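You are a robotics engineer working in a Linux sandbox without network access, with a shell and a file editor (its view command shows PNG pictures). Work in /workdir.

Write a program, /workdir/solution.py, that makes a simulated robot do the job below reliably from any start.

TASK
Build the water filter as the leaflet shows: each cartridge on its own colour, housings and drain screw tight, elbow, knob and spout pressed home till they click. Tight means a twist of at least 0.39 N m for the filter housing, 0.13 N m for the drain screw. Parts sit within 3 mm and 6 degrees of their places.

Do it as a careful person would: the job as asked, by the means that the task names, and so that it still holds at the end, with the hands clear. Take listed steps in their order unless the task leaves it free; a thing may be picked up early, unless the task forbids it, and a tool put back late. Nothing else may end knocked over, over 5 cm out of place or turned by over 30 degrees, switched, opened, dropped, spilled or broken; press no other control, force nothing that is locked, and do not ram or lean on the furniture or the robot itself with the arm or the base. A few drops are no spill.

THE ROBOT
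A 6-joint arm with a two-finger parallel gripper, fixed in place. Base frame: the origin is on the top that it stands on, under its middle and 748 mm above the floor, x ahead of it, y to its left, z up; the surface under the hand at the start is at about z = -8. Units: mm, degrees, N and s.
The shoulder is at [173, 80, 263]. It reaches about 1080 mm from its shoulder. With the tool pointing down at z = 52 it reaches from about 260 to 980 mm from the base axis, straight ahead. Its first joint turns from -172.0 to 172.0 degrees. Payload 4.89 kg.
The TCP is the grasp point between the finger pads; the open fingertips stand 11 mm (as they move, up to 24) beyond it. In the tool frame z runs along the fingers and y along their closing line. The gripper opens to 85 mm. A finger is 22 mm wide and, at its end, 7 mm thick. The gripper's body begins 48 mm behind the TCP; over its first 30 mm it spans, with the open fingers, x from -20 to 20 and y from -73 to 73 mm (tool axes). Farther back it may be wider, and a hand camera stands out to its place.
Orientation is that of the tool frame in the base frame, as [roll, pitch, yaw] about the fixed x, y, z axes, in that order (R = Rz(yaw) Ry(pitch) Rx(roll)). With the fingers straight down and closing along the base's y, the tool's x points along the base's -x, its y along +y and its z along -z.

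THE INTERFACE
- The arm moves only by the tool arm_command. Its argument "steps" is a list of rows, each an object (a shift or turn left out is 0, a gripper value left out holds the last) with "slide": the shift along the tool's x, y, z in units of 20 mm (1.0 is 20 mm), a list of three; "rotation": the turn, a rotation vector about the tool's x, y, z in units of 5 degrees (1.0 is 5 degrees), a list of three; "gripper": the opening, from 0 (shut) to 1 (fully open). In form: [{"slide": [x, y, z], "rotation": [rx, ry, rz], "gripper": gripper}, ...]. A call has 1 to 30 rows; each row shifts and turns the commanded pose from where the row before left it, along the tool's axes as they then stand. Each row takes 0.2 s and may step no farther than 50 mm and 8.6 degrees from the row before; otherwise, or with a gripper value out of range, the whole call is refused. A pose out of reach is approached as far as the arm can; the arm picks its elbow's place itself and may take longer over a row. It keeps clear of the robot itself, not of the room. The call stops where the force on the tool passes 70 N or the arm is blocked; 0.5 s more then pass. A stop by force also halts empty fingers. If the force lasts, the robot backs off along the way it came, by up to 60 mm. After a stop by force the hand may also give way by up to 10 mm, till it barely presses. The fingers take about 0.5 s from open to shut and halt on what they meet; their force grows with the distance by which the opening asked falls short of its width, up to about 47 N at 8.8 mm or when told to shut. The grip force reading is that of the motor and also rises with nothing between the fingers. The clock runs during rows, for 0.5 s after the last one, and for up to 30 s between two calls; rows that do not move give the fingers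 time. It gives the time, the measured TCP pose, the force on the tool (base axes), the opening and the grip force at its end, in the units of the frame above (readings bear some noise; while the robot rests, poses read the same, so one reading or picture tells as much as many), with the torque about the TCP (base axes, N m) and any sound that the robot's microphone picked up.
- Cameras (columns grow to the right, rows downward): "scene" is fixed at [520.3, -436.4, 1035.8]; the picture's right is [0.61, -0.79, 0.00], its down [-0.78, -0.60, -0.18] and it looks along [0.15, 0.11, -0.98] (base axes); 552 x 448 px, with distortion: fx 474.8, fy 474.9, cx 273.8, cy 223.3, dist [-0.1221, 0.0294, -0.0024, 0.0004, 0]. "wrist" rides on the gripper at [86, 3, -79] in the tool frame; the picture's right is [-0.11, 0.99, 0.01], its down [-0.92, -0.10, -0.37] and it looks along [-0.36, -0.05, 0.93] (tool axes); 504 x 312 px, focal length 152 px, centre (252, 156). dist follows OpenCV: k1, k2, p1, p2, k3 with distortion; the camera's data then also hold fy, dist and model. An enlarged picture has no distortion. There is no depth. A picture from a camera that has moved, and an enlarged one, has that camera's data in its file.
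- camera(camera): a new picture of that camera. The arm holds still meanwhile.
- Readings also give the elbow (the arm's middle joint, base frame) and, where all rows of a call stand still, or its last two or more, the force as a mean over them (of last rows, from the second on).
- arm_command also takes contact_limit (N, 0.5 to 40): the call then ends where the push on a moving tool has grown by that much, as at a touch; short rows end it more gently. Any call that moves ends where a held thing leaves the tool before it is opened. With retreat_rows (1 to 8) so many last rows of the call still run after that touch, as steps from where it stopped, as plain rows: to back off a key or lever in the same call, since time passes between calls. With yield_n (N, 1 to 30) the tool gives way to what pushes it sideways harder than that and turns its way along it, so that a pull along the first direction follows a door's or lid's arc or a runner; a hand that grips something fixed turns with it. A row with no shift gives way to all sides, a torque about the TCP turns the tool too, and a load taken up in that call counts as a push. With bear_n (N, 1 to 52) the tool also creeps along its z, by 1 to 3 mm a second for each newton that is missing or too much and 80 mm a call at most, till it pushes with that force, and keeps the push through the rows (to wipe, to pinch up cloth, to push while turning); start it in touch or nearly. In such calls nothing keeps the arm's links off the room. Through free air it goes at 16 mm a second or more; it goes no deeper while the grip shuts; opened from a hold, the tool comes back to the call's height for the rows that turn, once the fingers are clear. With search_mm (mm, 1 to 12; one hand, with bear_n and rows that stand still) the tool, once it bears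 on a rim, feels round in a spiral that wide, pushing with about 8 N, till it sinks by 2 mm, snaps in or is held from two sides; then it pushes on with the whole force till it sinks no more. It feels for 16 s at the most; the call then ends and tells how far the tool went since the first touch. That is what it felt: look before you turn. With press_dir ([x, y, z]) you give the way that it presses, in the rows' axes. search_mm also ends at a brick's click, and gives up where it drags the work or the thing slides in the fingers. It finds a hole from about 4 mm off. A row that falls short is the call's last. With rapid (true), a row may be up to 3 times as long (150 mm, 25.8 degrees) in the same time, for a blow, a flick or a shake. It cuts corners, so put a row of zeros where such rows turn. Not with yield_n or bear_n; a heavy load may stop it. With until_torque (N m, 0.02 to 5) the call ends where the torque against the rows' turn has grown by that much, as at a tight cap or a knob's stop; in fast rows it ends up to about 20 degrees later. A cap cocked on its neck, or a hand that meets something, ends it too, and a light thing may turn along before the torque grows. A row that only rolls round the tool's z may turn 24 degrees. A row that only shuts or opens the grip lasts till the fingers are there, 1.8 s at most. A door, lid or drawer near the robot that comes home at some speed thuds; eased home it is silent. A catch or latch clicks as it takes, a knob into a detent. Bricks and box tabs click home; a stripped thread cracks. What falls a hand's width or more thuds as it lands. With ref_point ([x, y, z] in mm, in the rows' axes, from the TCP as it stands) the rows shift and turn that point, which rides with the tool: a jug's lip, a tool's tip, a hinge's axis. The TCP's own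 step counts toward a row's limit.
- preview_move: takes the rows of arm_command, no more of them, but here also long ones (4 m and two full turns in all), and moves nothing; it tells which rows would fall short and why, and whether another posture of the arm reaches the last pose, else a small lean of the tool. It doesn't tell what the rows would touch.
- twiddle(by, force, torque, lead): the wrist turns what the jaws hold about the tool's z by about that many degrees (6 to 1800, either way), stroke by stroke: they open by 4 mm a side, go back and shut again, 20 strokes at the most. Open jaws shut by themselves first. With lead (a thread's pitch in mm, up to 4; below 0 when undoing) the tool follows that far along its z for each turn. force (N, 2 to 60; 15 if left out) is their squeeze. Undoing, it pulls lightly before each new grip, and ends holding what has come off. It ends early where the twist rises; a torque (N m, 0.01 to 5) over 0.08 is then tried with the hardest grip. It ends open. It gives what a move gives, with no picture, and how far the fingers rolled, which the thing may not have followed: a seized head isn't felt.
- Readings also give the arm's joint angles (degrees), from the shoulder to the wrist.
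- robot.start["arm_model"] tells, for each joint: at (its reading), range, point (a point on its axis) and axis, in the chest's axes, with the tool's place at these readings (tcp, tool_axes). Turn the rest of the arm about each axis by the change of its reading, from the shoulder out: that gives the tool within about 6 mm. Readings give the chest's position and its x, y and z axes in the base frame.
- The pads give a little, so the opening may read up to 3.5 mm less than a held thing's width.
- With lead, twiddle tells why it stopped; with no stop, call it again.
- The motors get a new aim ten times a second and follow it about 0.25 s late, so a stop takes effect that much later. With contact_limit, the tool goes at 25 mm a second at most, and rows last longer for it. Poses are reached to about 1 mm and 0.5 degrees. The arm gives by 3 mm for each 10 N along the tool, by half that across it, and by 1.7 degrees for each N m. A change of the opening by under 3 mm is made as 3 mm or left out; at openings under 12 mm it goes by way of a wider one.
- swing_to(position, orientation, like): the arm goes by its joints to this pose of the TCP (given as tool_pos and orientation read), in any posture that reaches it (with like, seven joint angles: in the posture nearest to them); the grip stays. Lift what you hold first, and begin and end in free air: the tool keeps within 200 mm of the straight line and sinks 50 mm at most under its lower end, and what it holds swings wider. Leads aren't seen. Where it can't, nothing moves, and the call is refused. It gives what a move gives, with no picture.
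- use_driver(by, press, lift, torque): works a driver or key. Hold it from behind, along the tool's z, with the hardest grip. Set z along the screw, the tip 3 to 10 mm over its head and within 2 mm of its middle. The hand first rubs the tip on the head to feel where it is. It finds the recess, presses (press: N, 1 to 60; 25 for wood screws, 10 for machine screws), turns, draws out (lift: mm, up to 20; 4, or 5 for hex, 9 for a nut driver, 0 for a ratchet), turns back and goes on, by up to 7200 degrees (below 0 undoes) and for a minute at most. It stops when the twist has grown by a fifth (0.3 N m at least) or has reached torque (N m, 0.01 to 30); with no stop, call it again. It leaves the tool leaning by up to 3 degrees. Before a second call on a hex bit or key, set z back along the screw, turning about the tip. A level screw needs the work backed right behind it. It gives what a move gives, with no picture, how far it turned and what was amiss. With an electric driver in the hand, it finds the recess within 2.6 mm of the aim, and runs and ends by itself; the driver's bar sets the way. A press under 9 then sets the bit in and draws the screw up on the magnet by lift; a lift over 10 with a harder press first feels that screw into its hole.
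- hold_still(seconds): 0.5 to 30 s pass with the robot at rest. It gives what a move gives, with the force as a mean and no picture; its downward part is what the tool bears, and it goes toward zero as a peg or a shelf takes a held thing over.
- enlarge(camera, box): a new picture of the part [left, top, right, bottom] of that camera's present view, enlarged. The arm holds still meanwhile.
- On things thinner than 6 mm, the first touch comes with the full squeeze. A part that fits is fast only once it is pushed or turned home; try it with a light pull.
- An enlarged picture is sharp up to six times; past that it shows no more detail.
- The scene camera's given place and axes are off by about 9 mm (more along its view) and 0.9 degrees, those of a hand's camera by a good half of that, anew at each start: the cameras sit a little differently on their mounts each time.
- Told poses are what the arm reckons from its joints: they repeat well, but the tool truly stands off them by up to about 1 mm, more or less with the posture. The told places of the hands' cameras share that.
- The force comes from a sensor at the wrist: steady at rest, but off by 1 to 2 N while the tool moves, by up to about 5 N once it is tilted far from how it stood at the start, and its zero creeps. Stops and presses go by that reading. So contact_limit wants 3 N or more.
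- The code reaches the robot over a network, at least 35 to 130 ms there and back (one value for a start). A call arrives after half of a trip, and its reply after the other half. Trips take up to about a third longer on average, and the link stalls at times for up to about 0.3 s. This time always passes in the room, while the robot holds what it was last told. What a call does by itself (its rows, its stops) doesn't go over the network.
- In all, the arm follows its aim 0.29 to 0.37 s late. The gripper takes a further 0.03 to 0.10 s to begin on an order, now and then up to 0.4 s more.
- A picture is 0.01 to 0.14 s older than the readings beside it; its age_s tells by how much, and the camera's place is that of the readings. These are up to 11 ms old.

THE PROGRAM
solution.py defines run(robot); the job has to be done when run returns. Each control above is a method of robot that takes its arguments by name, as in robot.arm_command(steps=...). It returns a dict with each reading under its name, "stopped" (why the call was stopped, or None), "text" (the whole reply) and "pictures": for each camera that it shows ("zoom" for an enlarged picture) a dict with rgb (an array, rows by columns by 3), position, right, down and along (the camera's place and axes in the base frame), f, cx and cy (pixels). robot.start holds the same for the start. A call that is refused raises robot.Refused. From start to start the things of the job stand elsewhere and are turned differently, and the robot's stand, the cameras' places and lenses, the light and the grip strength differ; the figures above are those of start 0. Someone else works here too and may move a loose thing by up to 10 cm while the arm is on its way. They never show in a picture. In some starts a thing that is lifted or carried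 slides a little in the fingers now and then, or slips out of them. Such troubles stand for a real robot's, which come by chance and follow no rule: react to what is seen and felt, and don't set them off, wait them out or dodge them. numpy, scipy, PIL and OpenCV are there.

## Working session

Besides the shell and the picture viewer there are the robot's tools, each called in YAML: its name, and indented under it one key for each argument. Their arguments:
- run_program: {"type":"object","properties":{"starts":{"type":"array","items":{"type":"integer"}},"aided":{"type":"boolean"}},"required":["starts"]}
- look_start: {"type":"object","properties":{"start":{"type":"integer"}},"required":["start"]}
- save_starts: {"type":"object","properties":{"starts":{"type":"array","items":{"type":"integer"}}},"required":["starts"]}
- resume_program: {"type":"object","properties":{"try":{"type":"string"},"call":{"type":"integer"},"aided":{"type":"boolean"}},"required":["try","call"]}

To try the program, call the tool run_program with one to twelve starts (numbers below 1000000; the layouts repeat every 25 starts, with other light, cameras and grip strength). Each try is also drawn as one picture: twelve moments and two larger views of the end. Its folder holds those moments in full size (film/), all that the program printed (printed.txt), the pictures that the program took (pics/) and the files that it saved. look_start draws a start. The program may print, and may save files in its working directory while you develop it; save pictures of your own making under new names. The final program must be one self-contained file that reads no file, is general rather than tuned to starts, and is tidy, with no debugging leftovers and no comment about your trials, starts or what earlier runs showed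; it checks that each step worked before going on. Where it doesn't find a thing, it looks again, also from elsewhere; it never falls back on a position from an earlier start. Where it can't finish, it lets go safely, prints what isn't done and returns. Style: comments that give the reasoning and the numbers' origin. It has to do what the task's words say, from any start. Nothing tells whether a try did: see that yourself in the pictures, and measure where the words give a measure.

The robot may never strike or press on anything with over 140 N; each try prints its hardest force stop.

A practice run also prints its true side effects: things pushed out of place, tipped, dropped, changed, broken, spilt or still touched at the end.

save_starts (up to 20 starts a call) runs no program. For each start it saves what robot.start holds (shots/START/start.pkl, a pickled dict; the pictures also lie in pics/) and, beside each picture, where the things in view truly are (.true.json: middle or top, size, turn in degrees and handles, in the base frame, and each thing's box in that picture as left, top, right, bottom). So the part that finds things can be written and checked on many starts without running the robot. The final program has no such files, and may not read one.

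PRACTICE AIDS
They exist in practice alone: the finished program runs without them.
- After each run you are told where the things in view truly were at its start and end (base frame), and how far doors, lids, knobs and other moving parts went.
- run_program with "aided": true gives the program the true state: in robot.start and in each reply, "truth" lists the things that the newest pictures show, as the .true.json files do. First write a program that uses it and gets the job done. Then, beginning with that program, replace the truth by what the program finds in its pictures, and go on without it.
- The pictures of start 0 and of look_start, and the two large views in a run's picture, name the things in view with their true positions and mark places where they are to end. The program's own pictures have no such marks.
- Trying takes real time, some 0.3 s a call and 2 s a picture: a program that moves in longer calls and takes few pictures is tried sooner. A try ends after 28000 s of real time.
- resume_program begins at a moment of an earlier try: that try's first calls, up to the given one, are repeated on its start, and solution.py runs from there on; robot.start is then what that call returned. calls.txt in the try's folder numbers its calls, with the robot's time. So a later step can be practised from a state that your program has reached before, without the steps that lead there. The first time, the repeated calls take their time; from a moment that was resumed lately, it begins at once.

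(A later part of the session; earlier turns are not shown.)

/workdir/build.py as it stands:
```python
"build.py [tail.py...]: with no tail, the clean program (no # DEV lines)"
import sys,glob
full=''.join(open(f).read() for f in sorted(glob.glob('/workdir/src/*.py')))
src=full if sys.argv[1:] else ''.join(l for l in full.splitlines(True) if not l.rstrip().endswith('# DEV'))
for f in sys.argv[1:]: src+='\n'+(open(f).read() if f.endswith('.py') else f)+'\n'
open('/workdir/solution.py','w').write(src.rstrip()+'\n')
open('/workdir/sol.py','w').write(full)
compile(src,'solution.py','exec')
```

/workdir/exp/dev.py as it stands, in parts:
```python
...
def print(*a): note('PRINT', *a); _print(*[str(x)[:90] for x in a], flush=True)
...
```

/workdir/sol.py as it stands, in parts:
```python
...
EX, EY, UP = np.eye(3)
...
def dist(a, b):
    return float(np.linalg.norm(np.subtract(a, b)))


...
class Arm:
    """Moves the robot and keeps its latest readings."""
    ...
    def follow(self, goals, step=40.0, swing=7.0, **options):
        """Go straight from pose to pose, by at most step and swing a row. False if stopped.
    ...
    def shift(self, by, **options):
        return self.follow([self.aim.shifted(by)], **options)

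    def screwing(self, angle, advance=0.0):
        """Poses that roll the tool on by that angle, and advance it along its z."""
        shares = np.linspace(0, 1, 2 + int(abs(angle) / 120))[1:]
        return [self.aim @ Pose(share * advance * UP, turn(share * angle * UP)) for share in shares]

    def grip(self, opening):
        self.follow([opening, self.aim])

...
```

resume_program:
  try: "033_start267"
  call: 110
  aided: true

```text
start 267: the program ran to its end; ended at 145 s after 17 calls; force stops 0; side effects: the hand isn't clear of wf base; picture: runs/038_start267/film.png
truly, at the start (base frame, mm): filter base middle [597.0, -259.0, 16.0], turned 134.0 degrees; seal ring middle [468.0, -312.0, 9.0], turned -49.0 degrees; core tube middle [626.0, -621.0, 47.0], turned 146.0 degrees; sediment cartridge middle [535.0, -45.0, 37.0], turned 117.0 degrees; seal ring middle [490.0, -397.0, 9.0], turned 115.0 degrees; core tube middle [680.0, -586.0, 47.0], turned 54.0 degrees; carbon cartridge middle [611.0, -85.0, 37.0], turned -8.0 degrees; seal ring middle [524.0, -480.0, 9.0], turned -68.0 degrees; core tube middle [735.0, -551.0, 47.0], turned -13.0 degrees; resin cartridge middle [418.0, -77.0, 37.0], turned 48.0 degrees; filter housing middle [386.0, -191.0, 51.0], turned 122.0 degrees; filter housing middle [264.0, -342.0, 20.0], turned 87.0 degrees; filter housing middle [466.0, 67.0, 20.0], turned -67.0 degrees; inlet elbow middle [797.0, -269.0, 1.0], turned 88.0 degrees; drain screw middle [761.0, -637.0, 6.0], turned -76.0 degrees; flow knob middle [789.0, -597.0, 8.0], turned 122.0 degrees
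truly, at the end (base frame, mm): filter base middle [597.0, -259.0, 16.0], turned 134.0 degrees; seal ring middle [468.0, -312.0, 9.0], turned -49.0 degrees; core tube middle [626.0, -621.0, 47.0], turned 146.0 degrees; sediment cartridge middle [535.0, -45.0, 37.0], turned 117.0 degrees; seal ring middle [634.0, -332.0, 24.0], turned 147.0 degrees; core tube middle [680.0, -586.0, 47.0], turned 54.0 degrees; carbon cartridge middle [611.0, -85.0, 37.0], turned -8.0 degrees; seal ring middle [524.0, -480.0, 9.0], turned -68.0 degrees; core tube middle [735.0, -551.0, 47.0], turned -13.0 degrees; resin cartridge middle [418.0, -77.0, 37.0], turned 48.0 degrees; filter housing middle [386.0, -191.0, 51.0], turned 122.0 degrees; filter housing middle [264.0, -342.0, 20.0], turned 87.0 degrees; filter housing middle [466.0, 67.0, 20.0], turned -67.0 degrees; inlet elbow middle [797.0, -269.0, 1.0], turned 88.0 degrees; drain screw middle [761.0, -637.0, 6.0], turned -76.0 degrees; flow knob middle [789.0, -597.0, 8.0], turned 122.0 degrees
14.0 13.7 [-0.2  0.   1. ] 49.2 [([635.0, -333.0, 33.0], 13)]
12.0 12.1 [-1.7 -0.3  1.7] 49.2 [([635.0, -333.0, 33.0], 12)]
10.0 9.5 [-0.1  0.4  0.6] 49.2 [([634.0, -332.0, 24.0], 0)]
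8.0 7.5 [-0.4 -0.2  0.5] 49.2 [([634.0, -332.0, 24.0], 0)]
6.0 5.5 [-0.3  0.1  0.8] 49.2 [([634.0, -332.0, 24.0], 0)]
4.0 3.6 [-0.1  0.1  0.7] 49.2 [([634.0, -332.0, 24.0], 0)]
2.0 1.4 [-0.2 -0.2  0.2] 49.2 [([634.0, -332.0, 24.0], 0)]
0.0 -0.5 [-0.2  0.2  0.4] 49.2 [([634.0, -332.0, 24.0], 0)]
```

```bash
cd /workdir && cat > exp/pv.py <<'E'
np.set_printoptions(precision=1, suppress=True, linewidth=200)
def run(robot):
    arm = Arm(robot); z = arm.pose.p[2] - 28
    def ring():
        T = robot.camera(camera='wrist')['truth']
        print('%.1f %.1f' % (arm.aim.p[2] - z, arm.pose.p[2] - z), arm.force, arm.opening, arm.q[5], [(t['centre'], t['tilt'], t['yaw']) for t in T if 'ring' in t['name'] and dist(t['centre'][:2], arm.pose.p[:2]) < 20 or 'base' in t['name']])
    ok = arm.shift(-30 * UP, step=3, contact_limit=6); ring()
    if not ok:
        for k in range(4):
            arm.follow(arm.screwing(-25 * np.sign(arm.q[5]), 0.75), swing=5); ring()
E
python3 build.py exp/pv.py
```

```text
(no output)
```

resume_program:
  try: "033_start267"
  call: 90
  aided: true

```text
start 267: the program ran to its end; ended at 113 s after 10 calls; force stops 0; side effects: the hand isn't clear of wf base; picture: runs/039_start267/film.png
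truly, at the start (base frame, mm): filter base middle [597.0, -259.0, 16.0], turned 134.0 degrees; seal ring middle [468.0, -312.0, 9.0], turned -49.0 degrees; core tube middle [626.0, -621.0, 47.0], turned 146.0 degrees; sediment cartridge middle [535.0, -45.0, 37.0], turned 117.0 degrees; seal ring middle [490.0, -397.0, 9.0], turned 115.0 degrees; core tube middle [680.0, -586.0, 47.0], turned 54.0 degrees; carbon cartridge middle [611.0, -85.0, 37.0], turned -8.0 degrees; seal ring middle [524.0, -480.0, 9.0], turned -68.0 degrees; core tube middle [735.0, -551.0, 47.0], turned -13.0 degrees; resin cartridge middle [418.0, -77.0, 37.0], turned 48.0 degrees; filter housing middle [386.0, -191.0, 51.0], turned 122.0 degrees; filter housing middle [264.0, -342.0, 20.0], turned 87.0 degrees; filter housing middle [466.0, 67.0, 20.0], turned -67.0 degrees; inlet elbow middle [797.0, -269.0, 1.0], turned 88.0 degrees; drain screw middle [761.0, -637.0, 6.0], turned -76.0 degrees; flow knob middle [789.0, -597.0, 8.0], turned 122.0 degrees
truly, at the end (base frame, mm): filter base middle [597.0, -259.0, 16.0], turned 134.0 degrees; core tube middle [626.0, -621.0, 47.0], turned 146.0 degrees; sediment cartridge middle [535.0, -45.0, 37.0], turned 117.0 degrees; seal ring middle [634.0, -333.0, 24.0], turned 151.0 degrees; core tube middle [680.0, -586.0, 47.0], turned 54.0 degrees; carbon cartridge middle [611.0, -85.0, 37.0], turned -8.0 degrees; seal ring middle [524.0, -480.0, 9.0], turned -68.0 degrees; core tube middle [735.0, -551.0, 47.0], turned -13.0 degrees; resin cartridge middle [418.0, -77.0, 37.0], turned 48.0 degrees; filter housing middle [386.0, -191.0, 51.0], turned 122.0 degrees; filter housing middle [264.0, -342.0, 20.0], turned 87.0 degrees; filter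 housing middle [466.0, 67.0, 20.0], turned -67.0 degrees; inlet elbow middle [797.0, -269.0, 1.0], turned 88.0 degrees; drain screw middle [761.0, -637.0, 6.0], turned -76.0 degrees; flow knob middle [789.0, -597.0, 8.0], turned 122.0 degrees; filter spout middle [794.0, -490.0, 65.0], turned 78.0 degrees
9.9 9.8 [ 0.1 -0.2  1.1] 49.6 35.0 [([597.0, -259.0, 16.0], 0, 134.0), ([635.0, -333.0, 33.0], 12, 145.0)]
9.1 9.8 [0.3 0.2 2.4] 49.2 9.8 [([597.0, -259.0, 16.0], 0, 134.0), ([635.0, -333.0, 33.0], 12, 147.0)]
8.4 8.9 [-0.2  0.4  2.9] 49.2 -15.0 [([597.0, -259.0, 16.0], 0, 134.0), ([635.0, -333.0, 32.0], 11, 151.0)]
7.6 8.6 [-0.8 -0.3  2.5] 49.6 9.8 [([597.0, -259.0, 16.0], 0, 134.0), ([635.0, -333.0, 32.0], 11, 150.0)]
6.9 7.6 [-0.1  0.   0.2] 49.2 -15.2 [([597.0, -259.0, 16.0], 0, 134.0), ([634.0, -333.0, 24.0], 0, 151.0)]
```

resume_program:
  try: "033_start267"
  call: 100
  aided: true

```text
start 267: the program ran to its end; ended at 129 s after 10 calls; force stops 0; side effects: wf seal1 is still touched; picture: runs/040_start267/film.png
truly, at the start (base frame, mm): filter base middle [597.0, -259.0, 16.0], turned 134.0 degrees; seal ring middle [468.0, -312.0, 9.0], turned -49.0 degrees; core tube middle [626.0, -621.0, 47.0], turned 146.0 degrees; sediment cartridge middle [535.0, -45.0, 37.0], turned 117.0 degrees; seal ring middle [490.0, -397.0, 9.0], turned 115.0 degrees; core tube middle [680.0, -586.0, 47.0], turned 54.0 degrees; carbon cartridge middle [611.0, -85.0, 37.0], turned -8.0 degrees; seal ring middle [524.0, -480.0, 9.0], turned -68.0 degrees; core tube middle [735.0, -551.0, 47.0], turned -13.0 degrees; resin cartridge middle [418.0, -77.0, 37.0], turned 48.0 degrees; filter housing middle [386.0, -191.0, 51.0], turned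 122.0 degrees; filter housing middle [264.0, -342.0, 20.0], turned 87.0 degrees; filter housing middle [466.0, 67.0, 20.0], turned -67.0 degrees; inlet elbow middle [797.0, -269.0, 1.0], turned 88.0 degrees; drain screw middle [761.0, -637.0, 6.0], turned -76.0 degrees; flow knob middle [789.0, -597.0, 8.0], turned 122.0 degrees
truly, at the end (base frame, mm): filter base middle [597.0, -259.0, 16.0], turned 134.0 degrees; seal ring middle [468.0, -312.0, 9.0], turned -49.0 degrees; core tube middle [626.0, -621.0, 47.0], turned 146.0 degrees; sediment cartridge middle [535.0, -45.0, 37.0], turned 117.0 degrees; seal ring middle [635.0, -333.0, 33.0], turned 143.0 degrees; core tube middle [680.0, -586.0, 47.0], turned 54.0 degrees; carbon cartridge middle [611.0, -85.0, 37.0], turned -8.0 degrees; seal ring middle [524.0, -480.0, 9.0], turned -68.0 degrees; core tube middle [735.0, -551.0, 47.0], turned -13.0 degrees; resin cartridge middle [418.0, -77.0, 37.0], turned 48.0 degrees; filter housing middle [386.0, -191.0, 51.0], turned 122.0 degrees; filter housing middle [264.0, -342.0, 20.0], turned 87.0 degrees; filter housing middle [466.0, 67.0, 20.0], turned -67.0 degrees; inlet elbow middle [797.0, -269.0, 1.0], turned 88.0 degrees; drain screw middle [761.0, -637.0, 6.0], turned -76.0 degrees; flow knob middle [789.0, -597.0, 8.0], turned 122.0 degrees
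11.0 11.0 [-0.5  0.   0.2] 49.2 -45.3 [([597.0, -259.0, 16.0], 0, 134.0), ([635.0, -333.0, 33.0], 13, 145.0)]
10.3 11.0 [ 0.1 -0.5  0. ] 49.2 -20.0 [([597.0, -259.0, 16.0], 0, 134.0), ([635.0, -333.0, 33.0], 13, 145.0)]
9.6 9.8 [-1.9 -1.1  0.3] 49.2 5.2 [([597.0, -259.0, 16.0], 0, 134.0), ([635.0, -333.0, 34.0], 13, 144.0)]
8.8 10.1 [0.8 0.4 0.4] 49.2 -19.9 [([597.0, -259.0, 16.0], 0, 134.0), ([635.0, -333.0, 34.0], 13, 145.0)]
8.1 9.6 [ 0.  -2.8  1.6] 49.6 4.9 [([597.0, -259.0, 16.0], 0, 134.0), ([635.0, -333.0, 33.0], 13, 143.0)]
```

resume_program:
  try: "033_start267"
  call: 121
  aided: true

```text
start 267: the program ran to its end; ended at 171 s after 10 calls; force stops 0; side effects: wf seal1 is still touched; picture: runs/041_start267/film.png
truly, at the start (base frame, mm): filter base middle [597.0, -259.0, 16.0], turned 134.0 degrees; seal ring middle [468.0, -312.0, 9.0], turned -49.0 degrees; core tube middle [626.0, -621.0, 47.0], turned 146.0 degrees; sediment cartridge middle [535.0, -45.0, 37.0], turned 117.0 degrees; seal ring middle [490.0, -397.0, 9.0], turned 115.0 degrees; core tube middle [680.0, -586.0, 47.0], turned 54.0 degrees; carbon cartridge middle [611.0, -85.0, 37.0], turned -8.0 degrees; seal ring middle [524.0, -480.0, 9.0], turned -68.0 degrees; core tube middle [735.0, -551.0, 47.0], turned -13.0 degrees; resin cartridge middle [418.0, -77.0, 37.0], turned 48.0 degrees; filter housing middle [386.0, -191.0, 51.0], turned 122.0 degrees; filter housing middle [264.0, -342.0, 20.0], turned 87.0 degrees; filter housing middle [466.0, 67.0, 20.0], turned -67.0 degrees; inlet elbow middle [797.0, -269.0, 1.0], turned 88.0 degrees; drain screw middle [761.0, -637.0, 6.0], turned -76.0 degrees; flow knob middle [789.0, -597.0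, 8.0], turned 122.0 degrees
truly, at the end (base frame, mm): filter base middle [597.0, -260.0, 16.0], turned 134.0 degrees; seal ring middle [468.0, -312.0, 9.0], turned -49.0 degrees; core tube middle [626.0, -621.0, 47.0], turned 146.0 degrees; sediment cartridge middle [535.0, -45.0, 37.0], turned 117.0 degrees; seal ring middle [635.0, -333.0, 32.0], turned 160.0 degrees; core tube middle [680.0, -586.0, 47.0], turned 54.0 degrees; carbon cartridge middle [611.0, -85.0, 37.0], turned -8.0 degrees; seal ring middle [524.0, -480.0, 9.0], turned -68.0 degrees; core tube middle [735.0, -551.0, 47.0], turned -13.0 degrees; resin cartridge middle [418.0, -77.0, 37.0], turned 48.0 degrees; filter housing middle [386.0, -191.0, 51.0], turned 122.0 degrees; filter housing middle [264.0, -342.0, 20.0], turned 87.0 degrees; filter housing middle [466.0, 67.0, 20.0], turned -67.0 degrees; inlet elbow middle [797.0, -269.0, 1.0], turned 88.0 degrees; drain screw middle [761.0, -637.0, 6.0], turned -76.0 degrees; flow knob middle [789.0, -597.0, 8.0], turned 122.0 degrees
8.5 8.5 [-0.2  0.6  1.4] 49.6 150.0 [([597.0, -259.0, 16.0], 0, 134.0), ([635.0, -333.0, 33.0], 11, 145.0)]
7.8 8.3 [2.5 5.9 1.8] 49.6 125.1 [([597.0, -259.0, 16.0], 0, 134.0), ([635.0, -333.0, 33.0], 13, 147.0)]
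7.0 7.5 [-0.1  5.7  1.8] 49.6 100.3 [([597.0, -259.0, 16.0], 0, 134.0), ([635.0, -333.0, 33.0], 13, 150.0)]
6.3 6.3 [-3.2  7.6  2. ] 49.6 75.6 [([597.0, -259.0, 16.0], 0, 134.0), ([635.0, -333.0, 33.0], 12, 151.0)]
5.5 5.7 [-5.5  4.4  0.1] 49.6 50.5 [([597.0, -260.0, 16.0], 0, 134.0), ([635.0, -333.0, 32.0], 12, 160.0)]
```

```bash
cd /workdir && cat > exp/pv.py <<'E'
np.set_printoptions(precision=1, suppress=True, linewidth=200)
def run(robot):
    arm = Arm(robot); z = arm.pose.p[2] - 28; top = arm.aim
    def ring():
        T = robot.camera(camera='wrist')['truth']
        print('%.1f' % (arm.pose.p[2] - z), arm.force, arm.opening, [(t['centre'], t['tilt'], t['yaw']) for t in T if 'ring' in t['name'] and dist(t['centre'][:2], arm.pose.p[:2]) < 20])
    for w in (47.4, 47.4, 46.4):
        arm.grip(56); arm.grip(w)
        ok = arm.shift(-30 * UP, step=3, contact_limit=10); ring()
        arm.follow([top])
E
python3 build.py exp/pv.py
```

```text
(no output)
```

resume_program:
  try: "033_start267"
  call: 90
  aided: true

```text
start 267: the program ran to its end; ended at 121 s after 15 calls; force stops 0; side effects: the hand isn't clear of wf base; picture: runs/042_start267/film.png
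truly, at the start (base frame, mm): filter base middle [597.0, -259.0, 16.0], turned 134.0 degrees; seal ring middle [468.0, -312.0, 9.0], turned -49.0 degrees; core tube middle [626.0, -621.0, 47.0], turned 146.0 degrees; sediment cartridge middle [535.0, -45.0, 37.0], turned 117.0 degrees; seal ring middle [490.0, -397.0, 9.0], turned 115.0 degrees; core tube middle [680.0, -586.0, 47.0], turned 54.0 degrees; carbon cartridge middle [611.0, -85.0, 37.0], turned -8.0 degrees; seal ring middle [524.0, -480.0, 9.0], turned -68.0 degrees; core tube middle [735.0, -551.0, 47.0], turned -13.0 degrees; resin cartridge middle [418.0, -77.0, 37.0], turned 48.0 degrees; filter housing middle [386.0, -191.0, 51.0], turned 122.0 degrees; filter housing middle [264.0, -342.0, 20.0], turned 87.0 degrees; filter housing middle [466.0, 67.0, 20.0], turned -67.0 degrees; inlet elbow middle [797.0, -269.0, 1.0], turned 88.0 degrees; drain screw middle [761.0, -637.0, 6.0], turned -76.0 degrees; flow knob middle [789.0, -597.0, 8.0], turned 122.0 degrees
truly, at the end (base frame, mm): filter base middle [597.0, -259.0, 16.0], turned 134.0 degrees; seal ring middle [468.0, -312.0, 9.0], turned -49.0 degrees; core tube middle [626.0, -621.0, 47.0], turned 146.0 degrees; sediment cartridge middle [535.0, -45.0, 37.0], turned 117.0 degrees; seal ring middle [635.0, -333.0, 33.0], turned 145.0 degrees; core tube middle [680.0, -586.0, 47.0], turned 54.0 degrees; carbon cartridge middle [611.0, -85.0, 37.0], turned -8.0 degrees; seal ring middle [524.0, -480.0, 9.0], turned -68.0 degrees; core tube middle [735.0, -551.0, 47.0], turned -13.0 degrees; resin cartridge middle [418.0, -77.0, 37.0], turned 48.0 degrees; filter housing middle [386.0, -191.0, 51.0], turned 122.0 degrees; filter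 housing middle [264.0, -342.0, 20.0], turned 87.0 degrees; filter housing middle [466.0, 67.0, 20.0], turned -67.0 degrees; inlet elbow middle [797.0, -269.0, 1.0], turned 88.0 degrees; drain screw middle [761.0, -637.0, 6.0], turned -76.0 degrees; flow knob middle [789.0, -597.0, 8.0], turned 122.0 degrees
10.5 [0.3 0.2 1.9] 47.2 [([635.0, -333.0, 33.0], 12, 145.0)]
10.6 [-0.7  0.   1.6] 47.5 [([635.0, -333.0, 33.0], 11, 145.0)]
10.5 [-0.7 -0.1  1.5] 46.4 [([635.0, -333.0, 33.0], 11, 145.0)]
```

resume_program:
  try: "033_start267"
  call: 100
  aided: true

```text
start 267: the program ran to its end; ended at 137 s after 15 calls; force stops 0; side effects: the hand isn't clear of wf base; picture: runs/043_start267/film.png
truly, at the start (base frame, mm): filter base middle [597.0, -259.0, 16.0], turned 134.0 degrees; seal ring middle [468.0, -312.0, 9.0], turned -49.0 degrees; core tube middle [626.0, -621.0, 47.0], turned 146.0 degrees; sediment cartridge middle [535.0, -45.0, 37.0], turned 117.0 degrees; seal ring middle [490.0, -397.0, 9.0], turned 115.0 degrees; core tube middle [680.0, -586.0, 47.0], turned 54.0 degrees; carbon cartridge middle [611.0, -85.0, 37.0], turned -8.0 degrees; seal ring middle [524.0, -480.0, 9.0], turned -68.0 degrees; core tube middle [735.0, -551.0, 47.0], turned -13.0 degrees; resin cartridge middle [418.0, -77.0, 37.0], turned 48.0 degrees; filter housing middle [386.0, -191.0, 51.0], turned 122.0 degrees; filter housing middle [264.0, -342.0, 20.0], turned 87.0 degrees; filter housing middle [466.0, 67.0, 20.0], turned -67.0 degrees; inlet elbow middle [797.0, -269.0, 1.0], turned 88.0 degrees; drain screw middle [761.0, -637.0, 6.0], turned -76.0 degrees; flow knob middle [789.0, -597.0, 8.0], turned 122.0 degrees
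truly, at the end (base frame, mm): filter base middle [597.0, -259.0, 16.0], turned 134.0 degrees; core tube middle [626.0, -621.0, 47.0], turned 146.0 degrees; sediment cartridge middle [535.0, -45.0, 37.0], turned 117.0 degrees; seal ring middle [635.0, -333.0, 33.0], turned 145.0 degrees; core tube middle [680.0, -586.0, 47.0], turned 54.0 degrees; carbon cartridge middle [611.0, -85.0, 37.0], turned -8.0 degrees; seal ring middle [524.0, -480.0, 9.0], turned -68.0 degrees; core tube middle [735.0, -551.0, 47.0], turned -13.0 degrees; resin cartridge middle [418.0, -77.0, 37.0], turned 48.0 degrees; filter housing middle [264.0, -342.0, 20.0], turned 87.0 degrees; filter housing middle [466.0, 67.0, 20.0], turned -67.0 degrees; inlet elbow middle [797.0, -269.0, 1.0], turned 88.0 degrees; drain screw middle [761.0, -637.0, 6.0], turned -76.0 degrees; flow knob middle [789.0, -597.0, 8.0], turned 122.0 degrees; filter spout middle [794.0, -490.0, 65.0], turned 78.0 degrees; seal rest middle [495.0, -395.0, 0.0], turned -73.0 degrees
11.0 [-0.2  0.1 -0.2] 47.2 [([635.0, -333.0, 33.0], 13, 145.0)]
10.5 [-0.1 -0.3  1.1] 47.5 [([635.0, -333.0, 33.0], 13, 145.0)]
10.9 [-0.3  0.4  1.2] 46.4 [([635.0, -333.0, 33.0], 14, 145.0)]
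```

resume_program:
  try: "033_start267"
  call: 121
  aided: true

```text
start 267: the program ran to its end; ended at 179 s after 15 calls; force stops 0; side effects: the hand isn't clear of wf base; picture: runs/044_start267/film.png
truly, at the start (base frame, mm): filter base middle [597.0, -259.0, 16.0], turned 134.0 degrees; seal ring middle [468.0, -312.0, 9.0], turned -49.0 degrees; core tube middle [626.0, -621.0, 47.0], turned 146.0 degrees; sediment cartridge middle [535.0, -45.0, 37.0], turned 117.0 degrees; seal ring middle [490.0, -397.0, 9.0], turned 115.0 degrees; core tube middle [680.0, -586.0, 47.0], turned 54.0 degrees; carbon cartridge middle [611.0, -85.0, 37.0], turned -8.0 degrees; seal ring middle [524.0, -480.0, 9.0], turned -68.0 degrees; core tube middle [735.0, -551.0, 47.0], turned -13.0 degrees; resin cartridge middle [418.0, -77.0, 37.0], turned 48.0 degrees; filter housing middle [386.0, -191.0, 51.0], turned 122.0 degrees; filter housing middle [264.0, -342.0, 20.0], turned 87.0 degrees; filter housing middle [466.0, 67.0, 20.0], turned -67.0 degrees; inlet elbow middle [797.0, -269.0, 1.0], turned 88.0 degrees; drain screw middle [761.0, -637.0, 6.0], turned -76.0 degrees; flow knob middle [789.0, -597.0, 8.0], turned 122.0 degrees
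truly, at the end (base frame, mm): filter base middle [597.0, -259.0, 16.0], turned 134.0 degrees; seal ring middle [468.0, -312.0, 9.0], turned -49.0 degrees; core tube middle [626.0, -621.0, 47.0], turned 146.0 degrees; sediment cartridge middle [535.0, -45.0, 37.0], turned 117.0 degrees; seal ring middle [634.0, -333.0, 33.0], turned 145.0 degrees; core tube middle [680.0, -586.0, 47.0], turned 54.0 degrees; carbon cartridge middle [611.0, -85.0, 37.0], turned -8.0 degrees; seal ring middle [524.0, -480.0, 9.0], turned -68.0 degrees; core tube middle [735.0, -551.0, 47.0], turned -13.0 degrees; resin cartridge middle [418.0, -77.0, 37.0], turned 48.0 degrees; filter housing middle [386.0, -191.0, 51.0], turned 122.0 degrees; filter housing middle [264.0, -342.0, 20.0], turned 87.0 degrees; filter housing middle [466.0, 67.0, 20.0], turned -67.0 degrees; inlet elbow middle [797.0, -269.0, 1.0], turned 88.0 degrees; drain screw middle [761.0, -637.0, 6.0], turned -76.0 degrees; flow knob middle [789.0, -597.0, 8.0], turned 122.0 degrees
9.1 [-0.5  0.3  1.7] 47.5 [([635.0, -333.0, 33.0], 11, 145.0)]
9.2 [-0.2  0.7  1.9] 47.2 [([635.0, -333.0, 33.0], 11, 145.0)]
9.4 [-0.4  0.1  1.6] 46.4 [([634.0, -333.0, 33.0], 11, 145.0)]
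```

```bash
cd /workdir && sed -i 's/(47.4, 47.4, 46.4)/(50.6, 52, 53.4)/' exp/pv.py && python3 build.py exp/pv.py
```

```text
(no output)
```

resume_program:
  try: "033_start267"
  call: 90
  aided: true

```text
start 267: the program ran to its end; ended at 121 s after 15 calls; force stops 0; side effects: the hand isn't clear of wf base; picture: runs/045_start267/film.png
truly, at the start (base frame, mm): filter base middle [597.0, -259.0, 16.0], turned 134.0 degrees; seal ring middle [468.0, -312.0, 9.0], turned -49.0 degrees; core tube middle [626.0, -621.0, 47.0], turned 146.0 degrees; sediment cartridge middle [535.0, -45.0, 37.0], turned 117.0 degrees; seal ring middle [490.0, -397.0, 9.0], turned 115.0 degrees; core tube middle [680.0, -586.0, 47.0], turned 54.0 degrees; carbon cartridge middle [611.0, -85.0, 37.0], turned -8.0 degrees; seal ring middle [524.0, -480.0, 9.0], turned -68.0 degrees; core tube middle [735.0, -551.0, 47.0], turned -13.0 degrees; resin cartridge middle [418.0, -77.0, 37.0], turned 48.0 degrees; filter housing middle [386.0, -191.0, 51.0], turned 122.0 degrees; filter housing middle [264.0, -342.0, 20.0], turned 87.0 degrees; filter housing middle [466.0, 67.0, 20.0], turned -67.0 degrees; inlet elbow middle [797.0, -269.0, 1.0], turned 88.0 degrees; drain screw middle [761.0, -637.0, 6.0], turned -76.0 degrees; flow knob middle [789.0, -597.0, 8.0], turned 122.0 degrees
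truly, at the end (base frame, mm): filter base middle [597.0, -259.0, 16.0], turned 134.0 degrees; seal ring middle [468.0, -312.0, 9.0], turned -49.0 degrees; core tube middle [626.0, -621.0, 47.0], turned 146.0 degrees; sediment cartridge middle [535.0, -45.0, 37.0], turned 117.0 degrees; seal ring middle [635.0, -333.0, 34.0], turned 144.0 degrees; core tube middle [680.0, -586.0, 47.0], turned 54.0 degrees; carbon cartridge middle [611.0, -85.0, 37.0], turned -8.0 degrees; seal ring middle [524.0, -480.0, 9.0], turned -68.0 degrees; core tube middle [735.0, -551.0, 47.0], turned -13.0 degrees; resin cartridge middle [418.0, -77.0, 37.0], turned 48.0 degrees; filter housing middle [386.0, -191.0, 51.0], turned 122.0 degrees; filter housing middle [264.0, -342.0, 20.0], turned 87.0 degrees; filter housing middle [466.0, 67.0, 20.0], turned -67.0 degrees; inlet elbow middle [797.0, -269.0, 1.0], turned 88.0 degrees; drain screw middle [761.0, -637.0, 6.0], turned -76.0 degrees; flow knob middle [789.0, -597.0, 8.0], turned 122.0 degrees
8.9 [ 3.9 -0.1  1.9] 50.4 [([634.0, -333.0, 33.0], 13, 144.0)]
7.7 [0.  0.  1.5] 52.4 [([635.0, -333.0, 33.0], 12, 145.0)]
-0.6 [0.6 0.5 3.8] 53.2 [([635.0, -333.0, 34.0], 16, 144.0)]
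```

resume_program:
  try: "033_start267"
  call: 100
  aided: true

```text
start 267: the program ran to its end; ended at 137 s after 15 calls; force stops 0; side effects: the hand isn't clear of wf seal1; picture: runs/046_start267/film.png
truly, at the start (base frame, mm): filter base middle [597.0, -259.0, 16.0], turned 134.0 degrees; seal ring middle [468.0, -312.0, 9.0], turned -49.0 degrees; core tube middle [626.0, -621.0, 47.0], turned 146.0 degrees; sediment cartridge middle [535.0, -45.0, 37.0], turned 117.0 degrees; seal ring middle [490.0, -397.0, 9.0], turned 115.0 degrees; core tube middle [680.0, -586.0, 47.0], turned 54.0 degrees; carbon cartridge middle [611.0, -85.0, 37.0], turned -8.0 degrees; seal ring middle [524.0, -480.0, 9.0], turned -68.0 degrees; core tube middle [735.0, -551.0, 47.0], turned -13.0 degrees; resin cartridge middle [418.0, -77.0, 37.0], turned 48.0 degrees; filter housing middle [386.0, -191.0, 51.0], turned 122.0 degrees; filter housing middle [264.0, -342.0, 20.0], turned 87.0 degrees; filter housing middle [466.0, 67.0, 20.0], turned -67.0 degrees; inlet elbow middle [797.0, -269.0, 1.0], turned 88.0 degrees; drain screw middle [761.0, -637.0, 6.0], turned -76.0 degrees; flow knob middle [789.0, -597.0, 8.0], turned 122.0 degrees
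truly, at the end (base frame, mm): filter base middle [597.0, -259.0, 16.0], turned 134.0 degrees; core tube middle [626.0, -621.0, 47.0], turned 146.0 degrees; sediment cartridge middle [535.0, -45.0, 37.0], turned 117.0 degrees; seal ring middle [635.0, -335.0, 35.0], turned 145.0 degrees; core tube middle [680.0, -586.0, 47.0], turned 54.0 degrees; carbon cartridge middle [611.0, -85.0, 37.0], turned -8.0 degrees; seal ring middle [524.0, -480.0, 9.0], turned -68.0 degrees; core tube middle [735.0, -551.0, 47.0], turned -13.0 degrees; resin cartridge middle [418.0, -77.0, 37.0], turned 48.0 degrees; filter housing middle [264.0, -342.0, 20.0], turned 87.0 degrees; filter housing middle [466.0, 67.0, 20.0], turned -67.0 degrees; inlet elbow middle [797.0, -269.0, 1.0], turned 88.0 degrees; drain screw middle [761.0, -637.0, 6.0], turned -76.0 degrees; flow knob middle [789.0, -597.0, 8.0], turned 122.0 degrees; filter spout middle [794.0, -490.0, 65.0], turned 78.0 degrees; seal rest middle [495.0, -395.0, 0.0], turned -73.0 degrees
7.4 [-0.4  0.2  0.8] 51.6 [([635.0, -333.0, 33.0], 13, 145.0)]
6.2 [-0.1 -0.9  0.8] 53.2 [([635.0, -333.0, 33.0], 13, 145.0)]
-1.6 [-1.3 -2.1  1.2] 53.5 [([635.0, -335.0, 35.0], 24, 145.0)]
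```

resume_program:
  try: "033_start267"
  call: 121
  aided: true

```text
start 267: the program ran to its end; ended at 180 s after 15 calls; force stops 0; side effects: the hand isn't clear of wf seal1; picture: runs/047_start267/film.png
truly, at the start (base frame, mm): filter base middle [597.0, -259.0, 16.0], turned 134.0 degrees; seal ring middle [468.0, -312.0, 9.0], turned -49.0 degrees; core tube middle [626.0, -621.0, 47.0], turned 146.0 degrees; sediment cartridge middle [535.0, -45.0, 37.0], turned 117.0 degrees; seal ring middle [490.0, -397.0, 9.0], turned 115.0 degrees; core tube middle [680.0, -586.0, 47.0], turned 54.0 degrees; carbon cartridge middle [611.0, -85.0, 37.0], turned -8.0 degrees; seal ring middle [524.0, -480.0, 9.0], turned -68.0 degrees; core tube middle [735.0, -551.0, 47.0], turned -13.0 degrees; resin cartridge middle [418.0, -77.0, 37.0], turned 48.0 degrees; filter housing middle [386.0, -191.0, 51.0], turned 122.0 degrees; filter housing middle [264.0, -342.0, 20.0], turned 87.0 degrees; filter housing middle [466.0, 67.0, 20.0], turned -67.0 degrees; inlet elbow middle [797.0, -269.0, 1.0], turned 88.0 degrees; drain screw middle [761.0, -637.0, 6.0], turned -76.0 degrees; flow knob middle [789.0, -597.0, 8.0], turned 122.0 degrees
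truly, at the end (base frame, mm): filter base middle [597.0, -260.0, 16.0], turned 134.0 degrees; seal ring middle [468.0, -312.0, 9.0], turned -49.0 degrees; core tube middle [626.0, -621.0, 47.0], turned 146.0 degrees; sediment cartridge middle [535.0, -45.0, 37.0], turned 117.0 degrees; seal ring middle [634.0, -334.0, 33.0], turned 144.0 degrees; core tube middle [680.0, -586.0, 47.0], turned 54.0 degrees; carbon cartridge middle [611.0, -85.0, 37.0], turned -8.0 degrees; seal ring middle [524.0, -480.0, 9.0], turned -68.0 degrees; core tube middle [735.0, -551.0, 47.0], turned -13.0 degrees; resin cartridge middle [418.0, -77.0, 37.0], turned 48.0 degrees; filter housing middle [386.0, -191.0, 51.0], turned 122.0 degrees; filter housing middle [264.0, -342.0, 20.0], turned 87.0 degrees; filter housing middle [466.0, 67.0, 20.0], turned -67.0 degrees; inlet elbow middle [797.0, -269.0, 1.0], turned 88.0 degrees; drain screw middle [761.0, -637.0, 6.0], turned -76.0 degrees; flow knob middle [789.0, -597.0, 8.0], turned 122.0 degrees
0.9 [-0.3  0.   0.2] 59.5 [([634.0, -333.0, 33.0], 12, 144.0)]
-0.4 [-0.9  0.2  3. ] 52.8 [([634.0, -334.0, 33.0], 13, 144.0)]
-1.2 [-0.6 -0.3  2. ] 53.5 [([634.0, -334.0, 33.0], 13, 144.0)]
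```

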